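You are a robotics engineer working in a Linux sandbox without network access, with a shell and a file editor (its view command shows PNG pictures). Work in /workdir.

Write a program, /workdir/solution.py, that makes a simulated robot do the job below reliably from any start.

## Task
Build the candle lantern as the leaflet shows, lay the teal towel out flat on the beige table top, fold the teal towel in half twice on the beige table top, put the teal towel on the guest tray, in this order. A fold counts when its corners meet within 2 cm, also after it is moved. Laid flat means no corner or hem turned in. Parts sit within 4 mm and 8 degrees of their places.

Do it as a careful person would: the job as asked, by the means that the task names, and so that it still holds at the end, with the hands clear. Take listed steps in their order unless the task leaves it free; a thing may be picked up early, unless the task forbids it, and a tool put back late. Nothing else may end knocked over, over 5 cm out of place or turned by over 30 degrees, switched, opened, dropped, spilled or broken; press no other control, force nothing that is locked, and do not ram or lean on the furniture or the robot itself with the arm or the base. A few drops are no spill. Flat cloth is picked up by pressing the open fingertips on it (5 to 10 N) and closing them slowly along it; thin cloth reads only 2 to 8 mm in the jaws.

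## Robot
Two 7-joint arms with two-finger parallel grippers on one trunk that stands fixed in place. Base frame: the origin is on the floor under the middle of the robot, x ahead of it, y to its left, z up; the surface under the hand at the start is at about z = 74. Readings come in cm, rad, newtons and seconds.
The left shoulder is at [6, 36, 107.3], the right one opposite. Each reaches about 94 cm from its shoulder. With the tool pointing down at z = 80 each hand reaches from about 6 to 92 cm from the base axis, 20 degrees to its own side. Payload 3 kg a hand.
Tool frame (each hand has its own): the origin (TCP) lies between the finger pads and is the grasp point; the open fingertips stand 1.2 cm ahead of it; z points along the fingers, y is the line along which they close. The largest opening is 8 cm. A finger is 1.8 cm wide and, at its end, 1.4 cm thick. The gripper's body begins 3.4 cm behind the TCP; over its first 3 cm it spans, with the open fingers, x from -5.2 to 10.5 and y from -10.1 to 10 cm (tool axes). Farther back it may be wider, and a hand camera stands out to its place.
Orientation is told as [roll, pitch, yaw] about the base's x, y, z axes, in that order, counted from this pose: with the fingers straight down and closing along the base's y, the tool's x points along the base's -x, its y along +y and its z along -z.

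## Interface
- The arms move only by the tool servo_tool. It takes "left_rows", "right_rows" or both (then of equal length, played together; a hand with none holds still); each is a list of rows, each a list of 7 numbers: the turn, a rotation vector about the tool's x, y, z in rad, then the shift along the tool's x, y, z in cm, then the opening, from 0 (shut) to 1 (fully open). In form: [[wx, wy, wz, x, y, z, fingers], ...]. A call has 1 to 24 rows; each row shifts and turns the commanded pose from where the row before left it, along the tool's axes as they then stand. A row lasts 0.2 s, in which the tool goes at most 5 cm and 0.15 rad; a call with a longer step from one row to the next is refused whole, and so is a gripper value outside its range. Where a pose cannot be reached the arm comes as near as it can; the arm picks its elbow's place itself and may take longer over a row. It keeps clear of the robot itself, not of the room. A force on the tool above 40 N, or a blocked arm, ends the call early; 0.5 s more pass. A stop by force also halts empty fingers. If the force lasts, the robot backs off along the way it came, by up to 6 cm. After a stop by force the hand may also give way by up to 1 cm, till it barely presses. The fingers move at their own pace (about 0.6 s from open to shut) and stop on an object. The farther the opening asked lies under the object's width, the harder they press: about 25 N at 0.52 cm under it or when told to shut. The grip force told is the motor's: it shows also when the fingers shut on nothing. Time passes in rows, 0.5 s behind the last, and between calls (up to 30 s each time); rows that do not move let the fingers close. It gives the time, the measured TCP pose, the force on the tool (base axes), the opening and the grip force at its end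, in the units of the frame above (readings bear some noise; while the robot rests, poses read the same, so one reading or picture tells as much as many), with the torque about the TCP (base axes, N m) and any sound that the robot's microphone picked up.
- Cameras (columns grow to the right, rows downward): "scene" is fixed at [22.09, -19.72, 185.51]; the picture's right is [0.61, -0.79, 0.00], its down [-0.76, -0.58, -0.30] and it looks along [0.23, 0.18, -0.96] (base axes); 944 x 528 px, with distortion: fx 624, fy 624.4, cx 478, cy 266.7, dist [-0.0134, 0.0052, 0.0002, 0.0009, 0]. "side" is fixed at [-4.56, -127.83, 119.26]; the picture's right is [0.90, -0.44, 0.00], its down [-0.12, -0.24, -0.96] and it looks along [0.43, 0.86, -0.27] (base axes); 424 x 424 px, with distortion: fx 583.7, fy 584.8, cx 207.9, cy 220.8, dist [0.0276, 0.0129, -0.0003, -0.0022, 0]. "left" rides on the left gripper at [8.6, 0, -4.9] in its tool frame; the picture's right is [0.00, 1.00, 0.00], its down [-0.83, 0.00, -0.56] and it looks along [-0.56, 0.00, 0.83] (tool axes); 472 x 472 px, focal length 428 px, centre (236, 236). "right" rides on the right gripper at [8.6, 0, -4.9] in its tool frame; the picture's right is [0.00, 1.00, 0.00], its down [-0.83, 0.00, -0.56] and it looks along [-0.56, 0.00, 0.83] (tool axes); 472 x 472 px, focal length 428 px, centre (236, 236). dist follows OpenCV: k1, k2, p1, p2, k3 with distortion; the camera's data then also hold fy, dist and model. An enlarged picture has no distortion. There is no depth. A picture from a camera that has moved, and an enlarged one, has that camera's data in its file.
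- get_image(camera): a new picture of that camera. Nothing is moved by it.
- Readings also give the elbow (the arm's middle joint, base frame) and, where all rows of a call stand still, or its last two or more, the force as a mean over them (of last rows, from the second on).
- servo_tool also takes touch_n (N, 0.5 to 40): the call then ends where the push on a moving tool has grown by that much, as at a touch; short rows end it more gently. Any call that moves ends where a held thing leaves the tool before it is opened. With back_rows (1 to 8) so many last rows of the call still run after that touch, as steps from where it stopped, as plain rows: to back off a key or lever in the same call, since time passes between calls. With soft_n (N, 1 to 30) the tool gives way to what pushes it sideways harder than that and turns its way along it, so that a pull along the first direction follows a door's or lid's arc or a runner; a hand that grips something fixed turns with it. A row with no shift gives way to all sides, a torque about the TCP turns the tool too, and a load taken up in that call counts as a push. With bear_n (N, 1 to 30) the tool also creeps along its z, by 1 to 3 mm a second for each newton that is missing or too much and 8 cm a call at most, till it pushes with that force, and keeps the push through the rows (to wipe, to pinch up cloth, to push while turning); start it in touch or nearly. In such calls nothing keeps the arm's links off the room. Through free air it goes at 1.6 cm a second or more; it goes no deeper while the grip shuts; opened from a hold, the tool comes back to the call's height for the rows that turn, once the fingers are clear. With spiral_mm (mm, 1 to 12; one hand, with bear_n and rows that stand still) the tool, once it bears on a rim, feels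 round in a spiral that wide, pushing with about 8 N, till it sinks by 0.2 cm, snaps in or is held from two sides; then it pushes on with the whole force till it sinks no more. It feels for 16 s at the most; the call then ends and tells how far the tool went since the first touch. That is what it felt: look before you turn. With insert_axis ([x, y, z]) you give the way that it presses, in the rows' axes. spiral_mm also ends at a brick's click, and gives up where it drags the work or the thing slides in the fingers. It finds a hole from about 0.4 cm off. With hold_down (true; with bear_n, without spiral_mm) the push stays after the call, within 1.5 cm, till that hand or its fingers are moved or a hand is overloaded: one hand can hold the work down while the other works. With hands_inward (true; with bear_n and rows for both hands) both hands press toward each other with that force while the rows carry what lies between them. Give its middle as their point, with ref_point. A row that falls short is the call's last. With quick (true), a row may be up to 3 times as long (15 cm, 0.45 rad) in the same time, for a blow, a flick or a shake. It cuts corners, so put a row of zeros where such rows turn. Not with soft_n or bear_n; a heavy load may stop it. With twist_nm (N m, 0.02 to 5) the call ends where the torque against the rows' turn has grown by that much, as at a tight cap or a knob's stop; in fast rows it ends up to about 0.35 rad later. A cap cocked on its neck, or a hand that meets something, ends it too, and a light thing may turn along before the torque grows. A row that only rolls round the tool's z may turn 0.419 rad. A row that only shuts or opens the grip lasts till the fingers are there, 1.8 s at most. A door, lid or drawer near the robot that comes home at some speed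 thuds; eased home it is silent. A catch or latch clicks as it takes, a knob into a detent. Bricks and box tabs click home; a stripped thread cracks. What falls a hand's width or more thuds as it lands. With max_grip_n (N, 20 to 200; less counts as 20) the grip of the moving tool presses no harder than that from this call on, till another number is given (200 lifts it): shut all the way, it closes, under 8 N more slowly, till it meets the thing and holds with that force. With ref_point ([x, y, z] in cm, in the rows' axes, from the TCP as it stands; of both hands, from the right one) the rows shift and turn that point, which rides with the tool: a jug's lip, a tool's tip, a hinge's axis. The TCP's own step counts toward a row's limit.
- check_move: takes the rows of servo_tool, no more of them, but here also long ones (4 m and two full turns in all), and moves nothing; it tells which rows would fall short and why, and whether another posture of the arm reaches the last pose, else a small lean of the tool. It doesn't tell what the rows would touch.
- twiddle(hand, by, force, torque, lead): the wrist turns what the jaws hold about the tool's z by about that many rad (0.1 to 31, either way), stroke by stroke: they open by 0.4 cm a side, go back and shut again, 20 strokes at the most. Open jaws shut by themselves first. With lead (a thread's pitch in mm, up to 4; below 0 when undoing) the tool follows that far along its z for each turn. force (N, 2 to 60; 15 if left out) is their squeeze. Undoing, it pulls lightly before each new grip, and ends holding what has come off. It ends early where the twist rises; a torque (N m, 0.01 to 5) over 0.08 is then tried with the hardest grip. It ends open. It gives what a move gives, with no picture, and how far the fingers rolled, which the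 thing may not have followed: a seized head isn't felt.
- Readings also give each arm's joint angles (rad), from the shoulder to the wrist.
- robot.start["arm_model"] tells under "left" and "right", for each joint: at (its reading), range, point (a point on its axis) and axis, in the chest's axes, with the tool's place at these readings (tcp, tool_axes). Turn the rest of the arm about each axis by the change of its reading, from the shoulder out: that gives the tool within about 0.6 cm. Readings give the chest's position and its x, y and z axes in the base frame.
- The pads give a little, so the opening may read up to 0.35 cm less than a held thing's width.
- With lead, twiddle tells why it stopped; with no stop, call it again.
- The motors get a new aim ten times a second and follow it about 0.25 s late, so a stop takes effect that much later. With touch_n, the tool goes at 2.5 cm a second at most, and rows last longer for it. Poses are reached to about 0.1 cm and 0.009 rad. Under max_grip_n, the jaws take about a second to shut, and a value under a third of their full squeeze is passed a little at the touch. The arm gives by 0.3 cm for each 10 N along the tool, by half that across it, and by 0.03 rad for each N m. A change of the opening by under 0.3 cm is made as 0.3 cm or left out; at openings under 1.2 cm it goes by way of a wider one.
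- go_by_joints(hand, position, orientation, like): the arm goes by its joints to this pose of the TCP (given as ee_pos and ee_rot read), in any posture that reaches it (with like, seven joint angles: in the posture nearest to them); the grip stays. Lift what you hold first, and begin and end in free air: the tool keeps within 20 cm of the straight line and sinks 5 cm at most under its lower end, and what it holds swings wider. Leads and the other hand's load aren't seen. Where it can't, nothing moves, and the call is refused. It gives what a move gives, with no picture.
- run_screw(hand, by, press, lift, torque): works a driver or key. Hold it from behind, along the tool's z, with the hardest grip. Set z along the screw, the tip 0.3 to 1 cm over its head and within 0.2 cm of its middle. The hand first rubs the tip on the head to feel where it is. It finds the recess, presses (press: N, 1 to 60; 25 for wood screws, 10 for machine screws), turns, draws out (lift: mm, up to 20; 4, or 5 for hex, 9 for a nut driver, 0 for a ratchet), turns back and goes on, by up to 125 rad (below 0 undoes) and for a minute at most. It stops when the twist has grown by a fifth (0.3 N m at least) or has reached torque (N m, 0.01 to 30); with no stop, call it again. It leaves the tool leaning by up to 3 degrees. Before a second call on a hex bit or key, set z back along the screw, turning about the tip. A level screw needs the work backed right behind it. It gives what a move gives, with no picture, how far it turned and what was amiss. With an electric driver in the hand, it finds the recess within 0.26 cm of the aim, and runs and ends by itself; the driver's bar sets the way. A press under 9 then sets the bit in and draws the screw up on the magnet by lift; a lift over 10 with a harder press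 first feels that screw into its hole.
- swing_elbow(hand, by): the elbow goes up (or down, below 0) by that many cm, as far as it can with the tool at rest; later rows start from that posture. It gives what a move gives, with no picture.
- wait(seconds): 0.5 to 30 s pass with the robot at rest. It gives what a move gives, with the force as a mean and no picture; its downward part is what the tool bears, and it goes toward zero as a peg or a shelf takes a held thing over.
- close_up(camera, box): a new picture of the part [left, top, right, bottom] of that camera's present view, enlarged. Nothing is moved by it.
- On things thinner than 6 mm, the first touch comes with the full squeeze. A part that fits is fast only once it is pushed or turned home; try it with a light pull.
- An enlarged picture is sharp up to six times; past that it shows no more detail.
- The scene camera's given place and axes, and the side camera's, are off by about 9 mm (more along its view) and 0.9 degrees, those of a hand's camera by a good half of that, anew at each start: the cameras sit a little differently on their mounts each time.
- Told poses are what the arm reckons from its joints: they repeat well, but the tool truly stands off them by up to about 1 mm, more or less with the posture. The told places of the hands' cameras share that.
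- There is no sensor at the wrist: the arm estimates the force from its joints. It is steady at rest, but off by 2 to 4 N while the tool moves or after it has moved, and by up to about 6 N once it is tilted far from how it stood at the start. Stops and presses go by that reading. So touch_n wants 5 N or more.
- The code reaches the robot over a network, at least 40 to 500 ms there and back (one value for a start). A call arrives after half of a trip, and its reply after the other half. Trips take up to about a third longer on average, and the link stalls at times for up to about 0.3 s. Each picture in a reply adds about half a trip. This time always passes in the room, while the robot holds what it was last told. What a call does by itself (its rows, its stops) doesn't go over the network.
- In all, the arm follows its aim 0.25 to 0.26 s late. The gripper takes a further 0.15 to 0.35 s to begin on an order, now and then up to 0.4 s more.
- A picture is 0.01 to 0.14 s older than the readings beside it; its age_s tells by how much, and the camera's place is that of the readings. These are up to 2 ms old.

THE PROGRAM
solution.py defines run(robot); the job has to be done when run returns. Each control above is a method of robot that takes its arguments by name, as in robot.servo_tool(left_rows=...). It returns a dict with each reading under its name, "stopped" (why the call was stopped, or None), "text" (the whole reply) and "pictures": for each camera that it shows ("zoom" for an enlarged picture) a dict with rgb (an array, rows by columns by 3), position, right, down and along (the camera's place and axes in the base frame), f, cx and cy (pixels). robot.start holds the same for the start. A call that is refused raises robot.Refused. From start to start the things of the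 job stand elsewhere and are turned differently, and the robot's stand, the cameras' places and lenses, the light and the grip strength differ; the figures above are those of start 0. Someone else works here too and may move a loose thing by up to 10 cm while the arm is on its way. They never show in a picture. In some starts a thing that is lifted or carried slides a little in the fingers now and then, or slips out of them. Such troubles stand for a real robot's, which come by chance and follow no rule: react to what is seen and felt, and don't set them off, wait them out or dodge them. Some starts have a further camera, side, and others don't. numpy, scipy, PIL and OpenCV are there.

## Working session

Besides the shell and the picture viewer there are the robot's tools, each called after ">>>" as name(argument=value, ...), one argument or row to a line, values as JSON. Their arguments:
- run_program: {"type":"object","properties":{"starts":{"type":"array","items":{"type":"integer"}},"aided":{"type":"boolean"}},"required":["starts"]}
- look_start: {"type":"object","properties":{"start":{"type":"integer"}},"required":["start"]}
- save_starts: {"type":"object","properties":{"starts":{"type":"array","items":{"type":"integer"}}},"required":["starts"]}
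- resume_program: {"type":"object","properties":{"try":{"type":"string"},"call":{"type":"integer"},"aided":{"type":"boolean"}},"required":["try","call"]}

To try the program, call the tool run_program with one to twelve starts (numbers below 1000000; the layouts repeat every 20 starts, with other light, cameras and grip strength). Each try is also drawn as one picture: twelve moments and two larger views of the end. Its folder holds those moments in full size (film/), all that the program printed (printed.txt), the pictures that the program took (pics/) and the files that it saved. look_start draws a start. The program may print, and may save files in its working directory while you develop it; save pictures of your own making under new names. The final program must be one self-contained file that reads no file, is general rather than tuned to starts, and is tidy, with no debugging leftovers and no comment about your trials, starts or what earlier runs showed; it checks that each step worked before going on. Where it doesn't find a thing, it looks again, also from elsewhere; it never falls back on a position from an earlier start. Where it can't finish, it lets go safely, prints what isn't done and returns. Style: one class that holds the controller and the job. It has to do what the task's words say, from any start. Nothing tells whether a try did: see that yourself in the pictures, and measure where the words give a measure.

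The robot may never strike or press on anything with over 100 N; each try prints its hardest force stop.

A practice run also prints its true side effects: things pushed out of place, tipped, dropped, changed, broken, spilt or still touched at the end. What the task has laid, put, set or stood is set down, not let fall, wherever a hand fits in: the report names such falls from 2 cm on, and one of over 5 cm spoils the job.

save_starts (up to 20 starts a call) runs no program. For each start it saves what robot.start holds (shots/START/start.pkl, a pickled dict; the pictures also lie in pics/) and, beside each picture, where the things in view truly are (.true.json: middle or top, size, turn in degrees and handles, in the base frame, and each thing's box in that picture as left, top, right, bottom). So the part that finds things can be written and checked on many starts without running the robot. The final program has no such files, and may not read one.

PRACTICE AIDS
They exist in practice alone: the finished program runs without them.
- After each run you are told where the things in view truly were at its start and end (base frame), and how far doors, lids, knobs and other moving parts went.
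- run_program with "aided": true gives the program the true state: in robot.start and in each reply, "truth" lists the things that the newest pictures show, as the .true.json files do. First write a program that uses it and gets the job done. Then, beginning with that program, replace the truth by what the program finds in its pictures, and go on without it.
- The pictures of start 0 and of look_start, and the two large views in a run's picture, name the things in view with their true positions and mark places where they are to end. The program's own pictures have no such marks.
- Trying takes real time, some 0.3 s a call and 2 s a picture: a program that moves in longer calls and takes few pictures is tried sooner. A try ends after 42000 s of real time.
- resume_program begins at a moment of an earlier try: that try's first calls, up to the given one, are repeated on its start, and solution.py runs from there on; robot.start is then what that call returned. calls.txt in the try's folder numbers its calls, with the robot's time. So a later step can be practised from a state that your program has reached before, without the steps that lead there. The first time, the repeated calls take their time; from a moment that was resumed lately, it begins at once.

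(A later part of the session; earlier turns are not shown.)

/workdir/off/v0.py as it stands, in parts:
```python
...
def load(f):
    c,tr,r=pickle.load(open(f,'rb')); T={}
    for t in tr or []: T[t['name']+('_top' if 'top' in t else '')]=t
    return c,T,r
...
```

View /workdir/v/a.png

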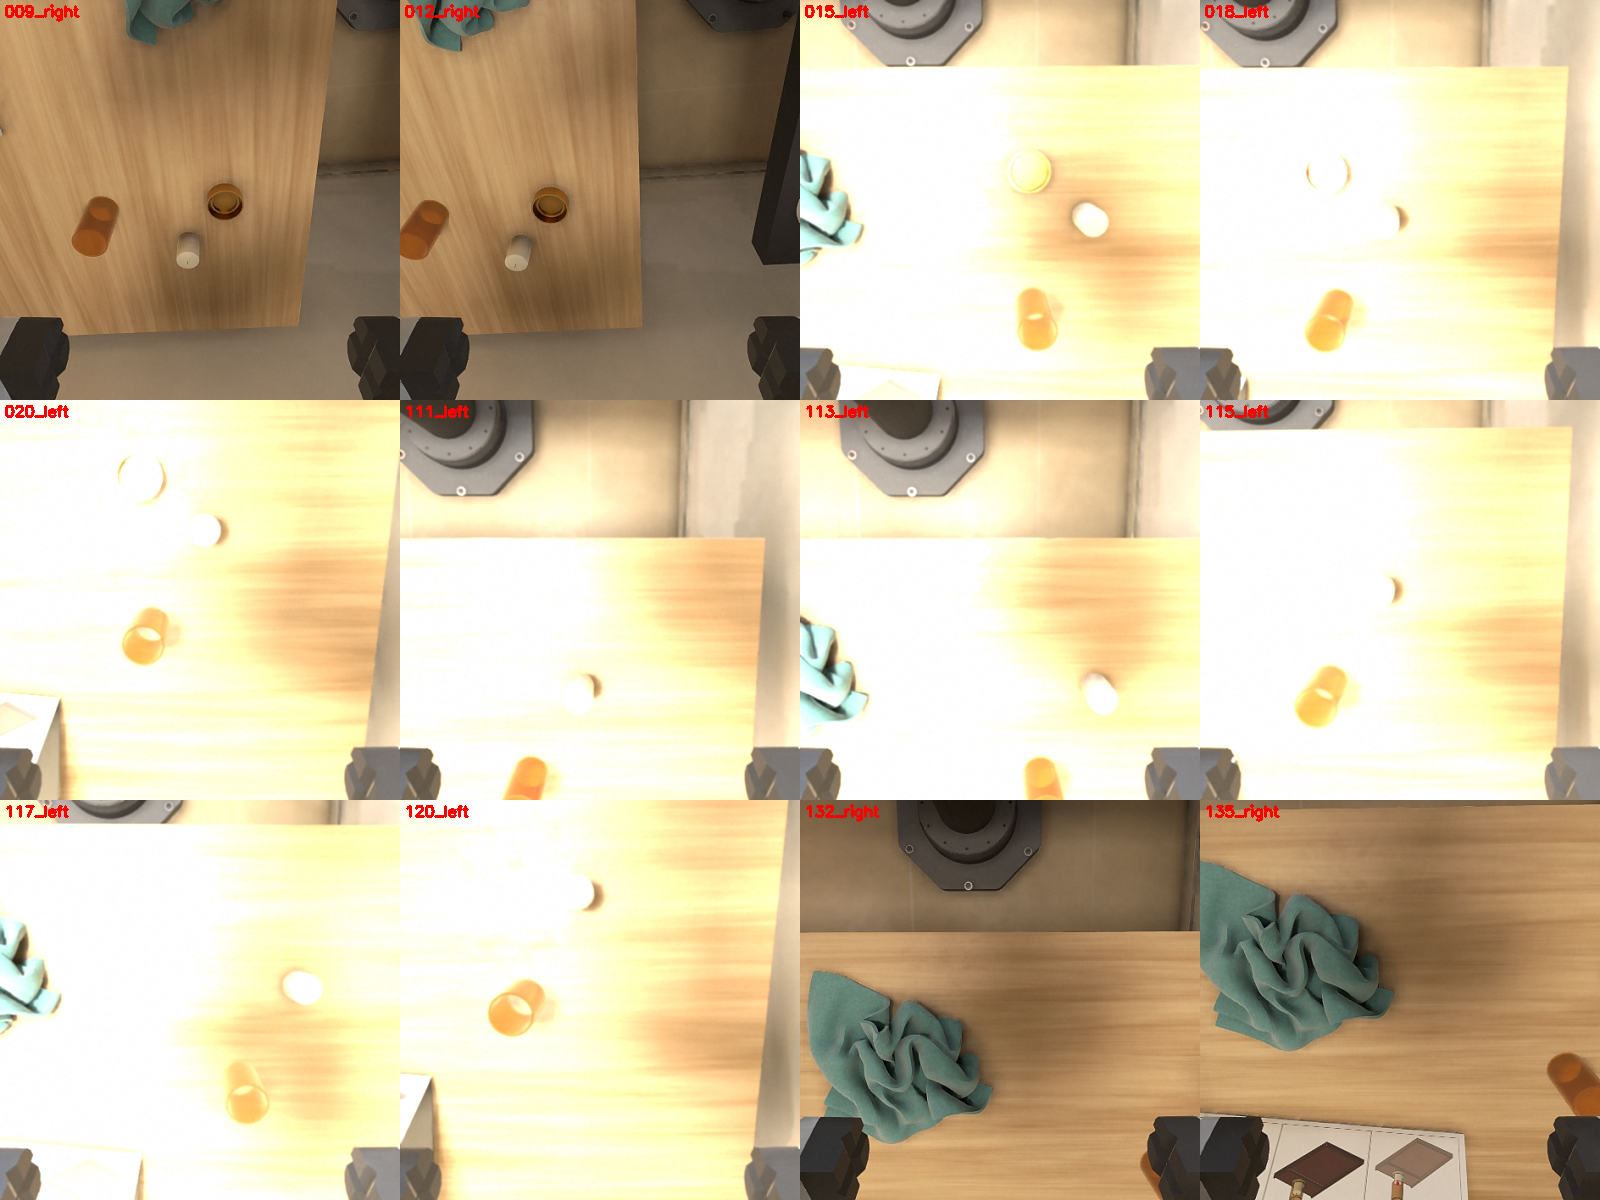

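```bash
cd /workdir; cat dev/b7.py | head -80; cat > lab/z1.py <<'EOF'
import pickle,glob,numpy as np,re
for d in sorted(glob.glob('/workdir/runs/04[689]_start*')):
    o=[]
    for f in sorted(glob.glob(d+'/p*.pkl')):
        tag=re.sub(r'.*/p\d+_|_[rl].pkl','',f)
        if tag not in('square_up','look_at_corners','look_down'): continue
        p,t,s=pickle.load(open(f,'rb')); tw=[x for x in t or [] if x['name']=='teal towel']
        if not tw: continue
        K=np.array(tw[0]['own_corners']); tray=K[:,1].mean()<-22
        o.append(f"{f.split('/')[-1][1:4]}{'T' if tray else ''}:{K[:,2].max()-74-0.6*tray:.1f}")
    if o: print(d[-12:],*o)
EOF
python3 lab/z1.py
```

```text
import random as _rnd
_REAL=7600; _CAP=2300
_R=_rnd.Random()
def _tug(self, corners, ways, floor):
    extra=_R.choice((0,0.8)); zend=_R.choice((3.7,3.3)); A=_L(self)
    axes = attitude(heading(ways[0]) + math.pi / 2, -0.2)
    pl=np.clip((0.1, 1.1) - corners.lag, -2.1, (0, 1.2))-(extra,0); pull = pl @ ways
    spots = [corners.top + (2.6, inset) @ ways for inset in (2.6, 3.2, 3.8, 4.4)]
    spot = next((spot for spot in spots if self.room(above(spot + pull, floor + 3.4), axes) > 0), spots[-1])
    self.travel({"right": (above(spot - 2 * ways[0], 14), axes, 3.1)})
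    if not self.pinch({"right": (spot, axes)}, 3.1, 1, floor + 4.5, -ways[0], (0, 0, 2.6), floor + 0.8):
        start = self.at("right")
        if self.gap("right") > 0.48:
            pull = -ways[0]
        self.move({"right": [(start + (*(0.6 * pull), 0),), (above(start[:2] + pull, floor + zend),)]}, 0.9)
    self.release(["right"], 3.9, ways[0])
    self.rise(["right"], 6, 2)
    _rec(self,'tug',skim=extra,lift=zend,pl=pl.round(2).tolist(),g=_B[1],floor=floor,u=ways[0].round(3).tolist(),lag=corners.lag.round(2).tolist(),A=A.round(2).tolist(),B=_B[0].round(2).tolist())
Job.tug=_tug
def _pat(self, corners, ways, floor):
    kind=_R.choice('ABC'); A=_L(self)
    axes = attitude(heading(ways[0]) + math.pi / 2, -0.2)
    def at(a,b,h): return on_tips(above(corners.top+(a,b)@ways,floor+h),axes,0)
    room=self.room(at(0.5,0.5,2.0)[0]+(0,0,0),axes)
    first={'A':(1.0,1.0),'B':(3.2,3.0),'C':(2.6,2.0)}[kind]
    self.travel({"right": at(*first,11)})
    self.move({"right":[at(*first,5.0)]},3)
    if kind=='A':
        self.move({"right":[at(*first,1.3)]},0.5,touch_n=6)
    elif kind=='B':
        self.move({"right":[at(*first,3.2),at(0.7,0.8,2.4)]},0.8)
        self.move({"right":[at(0.7,0.8,1.3)]},0.4,touch_n=6)
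    else:
        self.move({"right":[at(*first,1.3)]},0.5,touch_n=5)
        h=self.at('right')[2]-at(0,0,0)[0][2]+0.3
        self.move({"right":[at(*first,h),at(-0.3,0.6,h-0.15)]},0.6)
    h=self.at('right')[2]-at(0,0,0)[0][2]; B=_L(self); f=self.state['right_wrist_force']
    self.rise(["right"], 6, 2)
    _rec(self,'pat',kind=kind,h=round(h,2),f=f,room=round(room,1),floor=floor,u=ways[0].round(3).tolist(),A=A.round(2).tolist(),B=B.round(2).tolist())
def _square_up(self, spot, foldward, floor):
    packet = self.look_at_towel(spot, 42)
    self.check_fold(packet, TOWEL.length / 2, TOWEL.width / 2)
    inward = across(packet.box.axis) * np.sign(across(packet.box.axis) @ foldward)
    ways = np.array([inward, -across(inward)])
    if math.dist(*self.crossing(packet, ways[1], 8)) > TOWEL.width / 2 + 0.95:
        raise RuntimeError("the second fold is askew")
    tip = packet.box.middle - vec(packet.box.width, packet.box.length) / 2 @ ways
    corners = self.look_at_corners(tip, ways, floor)
    if _R.random()<0.5 and corners.spread<4.8:
        _pat(self,corners,ways,floor); corners = self.look_at_corners(corners.outer, ways, floor)
    for aim in np.linspace(1.55, 1.9, 5):
        if not aim < corners.spread < 4.8:
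            break
        self.tug(corners, ways, floor)
        corners = self.look_at_corners(corners.outer, ways, floor)
        if _R.random()<0.6 and corners.spread<4.8:
            _pat(self,corners,ways,floor); corners = self.look_at_corners(corners.outer, ways, floor)
    if corners.spread > 2.3:
        raise RuntimeError(f"the towel's corners lie {corners.spread:.1f} cm apart")
    print(f"The folded towel's corners meet within {corners.spread:.1f} cm.")
Job.square_up=_square_up; _wrap('square_up')
def _job(j):
    j.build_lantern()
    for _ in range(int(os.environ.get('CYCLES',4))):
        j.serve_towel(); _rec(j,'done')
046_start160 053:2.6 054:2.2 058T:2.1 059T:2.5 060T:2.6 061T:2.5
046_start162 056:3.1 057:3.6 058:3.5 059:3.5 060:3.5 064T:3.6 065T:3.4 066T:3.5 067T:3.2 068T:3.4 069T:3.6
046_start166 072:3.1 073:3.3 077T:3.2 078T:3.5
046_start168 057:2.9 058:3.5 059:2.8 060:2.8 064T:2.8 065T:2.8 066T:2.6
046_start169 061:2.5 062:1.9 063:1.9 067T:2.0 068T:1.7
046_start170 052:2.5 053:2.3 057T:2.1 058T:2.9 059T:2.5
046_start172 055:3.0 056:3.2 057:3.3 058:3.4 059:3.4 060:3.7 064T:3.5 065T:3.6 066T:3.7
046_start175 066:2.3 085:3.0 086:2.9 087:2.6 088:2.7
046_start178 064:2.9 065:3.4 069T:3.5 070T:3.3
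046_start179 065:2.1 066:2.1 067:2.1 071T:2.2 072T:2.2 073T:2.2
046_start199 064:3.4 065:3.7 069T:3.6 070T:3.6 071T:3.5
046_start277 055:2.7 072:2.9
048_start303 056:3.4 057:3.4 058:3.6 059:2.5 060:2.4 061:2.9 062:0.7 066T:2.9 067T:3.0 098:2.1 099:2.2 100:2.9 101:1.6 105T:3.0 106T:2.3 107T:3.2 108T:2.2 109T:2.4 139:2.0 140:2.0 141:2.1 142:2.5 143:3.1 144:2.7 145:2.9 146:2.5 150T:2.5 151T:2.5 152T:2.9 153T:3.2
048_start304 052:3.3 053:3.2 054:3.6 055:3.1 059T:3.3 060T:3.1 061T:3.8 062:4.4 078:2.2 079:2.7 080:2.2 084T:2.1 085T:2.4 086T:2.3 114:2.3 115:2.1 116:2.0 117:2.0 121T:2.1 122:3.0 123T:3.0 124:3.2
048_start305 051:3.6 052:3.2 053:3.7 054:3.3 089:2.1 090:2.1 091:2.2 092:2.2 096T:2.1 097T:2.5 120:2.3 121:2.0 125T:2.0
048_start311 054:3.6 055:3.7 056:3.7 057:3.3 061T:3.5 062T:3.4 085:3.3 086:2.8 087:3.7 088:3.8 089:3.4 090:1.9 091:1.9 095T:2.0 096T:2.0 097T:2.5 098T:2.6 122:3.1 123:3.8 124:3.7 125:3.2 129T:3.3 130T:3.2 131T:3.5 132T:3.2
048_start313 101:2.1 102:2.1 103:1.5 107T:2.2 108T:2.9 109T:2.3 135:3.8 136:2.2 137:2.8 138:2.6 139:2.1 140:1.2 144T:2.1 145T:2.1
048_start315 058:2.9 059:2.8 060:2.9 064T:2.9 065T:3.0 066T:3.2 093:3.0 094:3.1 095:3.4 096:3.2 100T:3.2 101T:3.0 102T:3.4 119:3.2 120:2.9 121:2.2 122:2.1 126T:2.1 127T:2.1 128T:2.3 129T:2.9 146:3.3
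048_start317 067:2.1 068:2.1 069:3.0 070:3.1 071:2.5 072:3.2 073:2.4 077T:2.3 078T:2.3 079T:2.4 080T:2.2 097:2.1 098:2.1 099:2.1 100:2.1 104T:2.1 105T:2.0 106T:2.1 107T:2.1 131:3.7 132:3.4 133:3.0 134:3.8 135:3.3 139T:3.3 140T:3.4 141T:3.3
048_start320 055:3.4 056:3.1 057:3.5 058:3.6 059:3.2 060:3.6 064T:3.3 065T:3.3 066T:3.2 067T:2.3 068T:2.3 109:2.4 110:3.3 111:3.5 112:3.2 113:3.4 114:3.3 118T:2.5 119T:3.2
048_start322 076:3.2 077:3.6 078:3.4 082T:3.4 083T:3.4 084T:3.4 085T:3.4 124:2.5 125:2.5 126:2.4 127:2.3 131T:2.3 132T:2.5 133T:2.3
048_start326 061:2.6 062:2.7 063:2.3 067T:2.2 086:2.6 087:2.8 088:2.7 089:2.8 090:2.9 094T:2.9 095T:3.0 096T:2.7 097T:3.2 120:2.4 121:2.4 122:2.6 123:2.1 124:2.2 125:2.2 129T:2.2 130T:2.3 131T:2.4 132T:2.3
048_start329 052:3.0 053:3.1 054:3.0 055:3.1 056:3.2 057:3.0 058:3.0 059:3.0 082:2.8 083:2.7 084:3.2 085:3.2 086:2.9 087:2.1 088:2.0 089:2.0 090:2.0 094T:2.0 095T:2.5 096T:2.2 097T:2.6 098T:2.3 136:2.9 137:3.1 138:2.7 139:2.2 140:3.2 141:-0.4 145T:2.4 146T:2.3
048_start332 059:3.1 060:2.7 061:3.3 062:3.1 063:2.1 064:2.1 068T:2.0 069T:2.1 070T:3.5 071T:3.1 087:2.5 088:2.5 089:2.4 090:2.3 094T:2.2 095T:2.4 096T:2.4 113:3.6 114:3.8 115:2.3 116:2.3 117:1.8 118:1.3 119:-1.8 120:-2.2 121:-3.3 122:-3.8
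```

```bash
cd /workdir; grep -n "_rec\b\|def _L\|def _rec" -A3 dev/b6.py | head -40; grep -h "pat" runs/048_start3*/log.txt | head -3 | cut -c1-500; ls lab tools
```

```text
10:def _L(j): return _K(j)[_O]
11:def _rec(j,tag,**k): print('DATA',json.dumps(dict(tag=tag,t=j.state['t'],v=j.robot.n,K=_K(j).round(2).tolist(),O=[int(o) for o in _O],top=round(j.robot.truth.get('teal towel',{}).get('top_z',74)-74,2),**k)),flush=True)
12-for _n in('square_up','fallen_spots'): _wrap(_n)
13-_wrap('fit_fallen',lambda j,s,v,n,*a:_tp(s,n)); _wrap('stand_up',lambda j,s,n,*a:_tp(s,n),True); _wrap('grasp',lambda j,s,h,n,*a:_tp(s,n)+str(j.state[h+'_ee_rot'])+str(j.state[h+'_joint angles']),True)
14-def _after(name,fn):
--
20:    _rec(j,'flat',psi=-.035,near=.38,far=.33)
21-    try: return old(j,towel)
22:    finally: _rec(j,'half')
23-_after('first_fold',_ff)
24-def _ch(j,old,hands,*a):
25:    if j.robot.stack[-1:]==['first_fold']: _rec(j,'hang')
26-    return old(j,hands,*a)
27-_after('check_hold',_ch)
28-_B=[0,0]
--
34:    _rec(j,'tug',skim=0,g=_B[1],floor=floor,u=ways[0].round(3).tolist(),lag=c.lag.round(2).tolist(),A=A.round(2).tolist(),B=_B[0].round(2).tolist())
35-_after('tug',_tg)
36-def _lc(j,old,tip,ways,floor):
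37:    c=old(j,tip,ways,floor); _rec(j,'meas',floor=floor,u=ways[0].round(3).tolist(),tip=tip.round(2).tolist(),outer=c.outer.round(2).tolist(),top4=c.top.round(2).tolist(),spread=round(c.spread,2)); return c
38-_after('look_at_corners',_lc)
39-def _job(j):
40:    j.run(); _rec(j,'done')
DATA {"tag": "pat", "t": 460.0, "v": 56, "K": [[36.1, 11.9, 2.2], [36.4, 12.3, 0.8], [36.1, 10.7, -0.5], [40.3, 10.4, 3.4]], "O": [2, 1, 0, 3], "top": 3.9, "kind": "C", "h": 1.75, "f": [1.0, 0.5, 2.9], "room": 4.8, "floor": 0, "u": [1.0, -0.0], "A": [[39.0, 9.9, 0.3], [39.6, 11.5, 0.9], [39.3, 11.0, 2.3], [43.4, 9.2, 3.4]], "B": [[36.2, 10.8, -0.4], [36.5, 12.4, 0.9], [36.2, 12.0, 2.2], [40.5, 10.3, 3.2]]}
DATA {"tag": "pat", "t": 511.9, "v": 59, "K": [[35.3, 11.2, 2.2], [35.6, 11.9, 0.7], [35.5, 10.6, -0.7], [37.4, 11.1, 2.4]], "O": [2, 1, 0, 3], "top": 3.2, "kind": "A", "h": 1.63, "f": [-0.4, 0.5, 3.0], "room": 4.8, "floor": 0, "u": [1.0, -0.0], "A": [[35.6, 10.6, -0.7], [35.7, 11.9, 0.7], [35.3, 11.2, 2.2], [37.4, 11.0, 2.5]], "B": [[35.6, 10.7, -0.9], [35.8, 11.9, 0.5], [35.4, 11.0, 1.9], [37.4, 11.1, 1.5]]}
DATA {"tag": "pat", "t": 545.6, "v": 61, "K": [[33.3, 12.3, -2.5], [34.5, 12.7, -3.4], [36.0, 11.2, -4.9], [33.8, 12.5, 0.7]], "O": [2, 1, 0, 3], "top": 3.3, "kind": "C", "h": 1.73, "f": [1.1, 0.6, 0.8], "room": 4.8, "floor": 0, "u": [1.0, -0.0], "A": [[35.4, 10.4, -0.8], [35.5, 11.8, 0.7], [35.2, 11.1, 2.2], [36.8, 11.6, 2.9]], "B": [[35.4, 11.3, -4.6], [33.8, 12.8, -2.7], [32.8, 12.3, -1.6], [33.6, 12.6, 1.1]]}
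lab:
S.pkl
c1.py
c2.py
c3.py
c4.py
c5.py
fp.py
g1.py
h1.py
heap.pkl
k1.py
k10.pkl
k10.py
k2.py
k3.py
k4.py
k5.py
k6.py
k7.py
k8.py
k9.py
ld.py
m1.py
m2.py
meas.pkl
p1.py
s1.py
s2.py
sc.py
t1.py
t2.py
t3.py
t4.py
tips.pkl
w1.py
w2.py
w3.py
w4.py
wd.py
y1.py
y2.py
y3.py
z1.py

tools:
build.sh
ctx.sh
dd.py
ed.py
ends.py
expo.py
f1.py
f2.py
f2g.py
f2h.py
f3.py
fd.py
go.sh
lg.py
lt.py
mock.py
mont.py
pk.py
sm.py
st.py
tg.py
tg43.py
tg5.py
tg6.py
tg7.py
tg8.py
tk.py
tk2.py
tk3.py
tl.py
```

```bash
cd /workdir; python3 - <<'EOF'
import json,glob,numpy as np
R=[json.loads(l[5:]) for f in glob.glob('runs/048_start*/log.txt') for l in open(f) if l.startswith('DATA')]
for kind in 'ABC':
    print(kind)
    for r in R:
        if r['tag']=='pat' and r['kind']==kind:
            A=np.array(r['A']); B=np.array(r['B']); K=np.array(r['K'])[r['O']]; fl=r['floor']
            D=lambda X:max(np.linalg.norm((a-b)[:2]) for a in X for b in X)
            if A[3,2]-fl>2.7: print('  h',r['h'],'z before',(A[:,2]-fl).round(1),'pressed',(B[:,2]-fl).round(1),'after',(K[:,2]-fl).round(1),'D %.1f->%.1f'%(D(A),D(K)))
EOF
```

```text
A
  h 1.49 z before [0.3 0.5 1.4 3.2] pressed [0.2 0.4 1.  1.4] after [0.3 0.5 1.4 3. ] D 2.7->2.6
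  h 1.54 z before [0.3 0.8 1.7 3.3] pressed [0.2 0.8 1.3 1.4] after [0.3 0.8 1.8 3.2] D 1.7->1.7
  h 1.5 z before [0.3 0.8 1.8 3.5] pressed [0.2 0.7 1.1 1.3] after [0.3 0.8 1.8 3.2] D 1.3->1.1
  h 1.51 z before [0.3 0.9 1.8 3.1] pressed [0.2 0.8 1.7 1.4] after [0.3 0.9 1.8 2.7] D 2.6->2.4
  h 1.48 z before [0.3 0.9 1.8 3.3] pressed [0.2 0.8 1.2 1.4] after [0.3 0.9 1.8 3.1] D 1.7->1.7
  h 1.68 z before [0.3 1.  1.3 3.1] pressed [0.2 0.6 1.2 1.3] after [0.3 1.  1.3 2.5] D 2.1->2.0
  h 1.5 z before [0.3 0.9 2.3 2.8] pressed [0.2 0.8 2.6 1.5] after [0.3 0.9 2.2 2.7] D 2.4->2.4
  h 1.66 z before [0.3 1.3 1.8 2.9] pressed [0.2 0.6 1.  1.3] after [0.3 1.3 1.8 2.3] D 1.0->1.0
  h 1.66 z before [0.4 1.3 1.9 2.8] pressed [0.2 0.7 1.5 1.5] after [0.4 1.2 1.8 2.6] D 1.7->1.7
  h 1.47 z before [0.3 0.8 0.8 3.1] pressed [0.  0.5 0.8 1.5] after [0.3 0.8 0.8 2.7] D 1.6->1.5
  h 1.63 z before [0.3 0.9 1.5 3.4] pressed [0.2 0.8 1.4 1.5] after [0.3 0.9 1.5 3.1] D 2.7->2.5
  h 1.59 z before [0.3 0.8 2.  2.9] pressed [0.2 0.8 1.4 1.5] after [0.3 0.8 1.8 2.8] D 1.9->1.9
  h 1.55 z before [0.3 1.  1.6 3.2] pressed [0.2 0.6 1.1 1.5] after [0.3 1.  1.6 3. ] D 2.1->2.0
B
  h 1.51 z before [0.5 1.5 2.3 2.8] pressed [0.3 1.1 1.8 1.3] after [0.5 1.4 2.2 2.7] D 3.9->3.7
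  h 1.54 z before [0.5 1.3 2.1 3.2] pressed [0.2 0.7 1.3 1.3] after [0.5 1.3 2.1 2.9] D 2.4->2.3
  h 1.59 z before [0.3 1.  2.  3.7] pressed [0.2 0.5 0.8 1.1] after [0.3 1.  1.9 3.3] D 1.8->1.7
  h 1.6 z before [0.3 0.6 1.7 3.3] pressed [0.2 0.7 1.6 1.4] after [0.3 0.6 1.6 2.8] D 3.2->2.7
  h 1.53 z before [0.3 0.7 1.5 3.8] pressed [0.2 0.5 1.1 1.3] after [0.3 0.7 1.5 3.4] D 2.3->1.9
  h 1.63 z before [0.3 0.7 1.8 3.7] pressed [0.2 0.8 1.2 1.5] after [0.3 0.8 1.7 3.2] D 1.4->1.1
  h 1.69 z before [0.3 1.  1.3 3.2] pressed [0.2 0.7 0.8 1.5] after [0.3 1.1 1.2 2.4] D 1.6->1.5
  h 1.7 z before [0.3 1.1 1.9 3.4] pressed [0.2 1.  1.8 1.5] after [0.3 1.1 1.9 3. ] D 3.0->2.5
  h 1.61 z before [0.3 1.  1.7 3.8] pressed [0.2 0.8 1.2 1.4] after [0.3 1.  1.7 3.3] D 1.9->1.5
  h 1.65 z before [0.3 0.9 1.7 3.4] pressed [0.2 0.7 1.1 1.4] after [0.3 0.9 1.7 3.3] D 1.5->1.4
  h 1.6 z before [0.3 0.6 1.9 3.6] pressed [0.2 0.4 0.4 1.5] after [0.3 0.6 1.3 3.2] D 2.5->2.3
  h 1.47 z before [0.3 0.7 1.2 3.7] pressed [0.1 0.4 0.4 1.3] after [0.3 0.7 1.1 3.3] D 2.6->2.6
  h 1.45 z before [0.3 1.  1.2 3.6] pressed [0.2 0.9 1.2 1.4] after [0.3 1.  1.3 3.4] D 1.7->1.5
  h 1.48 z before [0.3 1.  1.4 3.4] pressed [0.2 0.9 1.4 1.5] after [0.3 1.  1.4 3.4] D 1.9->1.9
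  h 1.42 z before [0.  0.6 0.5 2.9] pressed [-0.8 -0.1 -0.4  1.3] after [-0.1  0.5  0.3  2.5] D 1.4->1.1
  h 1.5 z before [0.3 1.1 0.4 3.6] pressed [0.2 0.8 0.7 1.4] after [0.3 1.1 0.6 3.2] D 2.0->2.0
  h 1.58 z before [0.3 0.9 0.7 3.3] pressed [0.2 0.7 0.8 1.5] after [0.3 0.9 0.8 3.2] D 1.9->1.8
  h 1.5 z before [0.3 1.  1.7 3.2] pressed [0.2 0.8 1.3 1.4] after [0.3 1.  1.6 2.9] D 2.1->1.8
C
  h 1.83 z before [0.3 0.5 1.4 3. ] pressed [-1.3 -0.7  0.5  2.6] after [-1.4 -0.9  0.4  3. ] D 2.4->2.4
  h 1.87 z before [0.2 1.4 2.6 2.9] pressed [0.1 0.8 2.2 2.1] after [0.2 1.3 2.6 3.1] D 3.8->3.8
  h 1.63 z before [-1.2 -0.1 -0.4  3.2] pressed [-3.6 -2.8 -4.  -0.5] after [-3.5 -2.8 -3.9 -0.4] D 1.4->3.4
  h 1.86 z before [0.4 1.  2.  3.6] pressed [0.5 1.4 2.4 3.2] after [0.4 1.  1.9 3.7] D 3.2->3.1
  h 1.75 z before [0.3 0.7 2.9 3.6] pressed [0.3 0.7 3.  3.4] after [0.3 0.7 2.7 3.8] D 3.8->3.7
  h 1.76 z before [0.3 0.9 2.  2.9] pressed [0.3 1.  2.3 2.4] after [0.3 0.9 2.  3. ] D 2.1->2.1
  h 1.78 z before [0.3 1.  1.4 3.4] pressed [0.3 1.  1.5 2.8] after [0.3 0.9 1.5 3.4] D 1.7->1.0
  h 1.9 z before [0.3 0.8 2.  3.3] pressed [0.3 0.8 2.2 2.7] after [0.3 0.8 1.9 3.2] D 2.2->2.3
  h 1.84 z before [0.3 0.9 1.7 3.6] pressed [-0.8 -0.1  1.3  2.3] after [-0.9 -0.1  1.5  3.1] D 1.7->1.7
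  h 1.81 z before [0.3 0.9 1.7 3.3] pressed [0.3 0.9 2.1 2.5] after [0.3 0.9 2.  3.1] D 1.8->1.7
  h 1.84 z before [0.3 0.8 2.6 3.8] pressed [0.3 0.8 3.1 3.5] after [0.3 0.8 2.5 3.8] D 1.2->2.0
  h 2.32 z before [0.3 1.1 2.5 3. ] pressed [0.3 0.8 0.9 2. ] after [0.3 0.8 1.6 2.6] D 1.6->3.9
  h 1.75 z before [0.3 0.9 2.3 3.4] pressed [-0.4  0.9  2.2  3.2] after [-0.5  0.8  2.2  3.4] D 4.5->4.5
  h 1.73 z before [-0.8  0.7  2.2  2.9] pressed [-4.6 -2.7 -1.6  1.1] after [-4.9 -3.4 -2.5  0.7] D 1.8->2.9
  h 1.61 z before [-0.7  1.4  1.7  2.9] pressed [-4.3 -2.5 -1.2  1.6] after [-4.6 -3.1 -2.5  1.6] D 2.4->2.5
  h 1.85 z before [0.2 1.7 2.3 3.5] pressed [0.1 0.9 1.6 2.2] after [0.2 1.6 2.2 3.2] D 3.5->3.5
  h 1.81 z before [0.2 1.3 2.2 3.4] pressed [0.1 0.6 1.3 2.1] after [0.2 1.4 2.2 3.3] D 3.3->3.3
  h 1.78 z before [0.3 0.9 1.6 3. ] pressed [0.3 0.9 2.2 2.8] after [0.3 0.9 2.  3.2] D 1.2->1.3
  h 1.73 z before [0.3 1.1 1.7 3. ] pressed [0.3 1.4 2.1 3. ] after [0.3 1.1 1.7 3.1] D 2.5->2.6
  h 1.72 z before [0.3 1.  1.6 3.4] pressed [-0.7  0.4  0.9  2.6] after [-0.4  0.6  1.2  3.2] D 1.6->1.6
```

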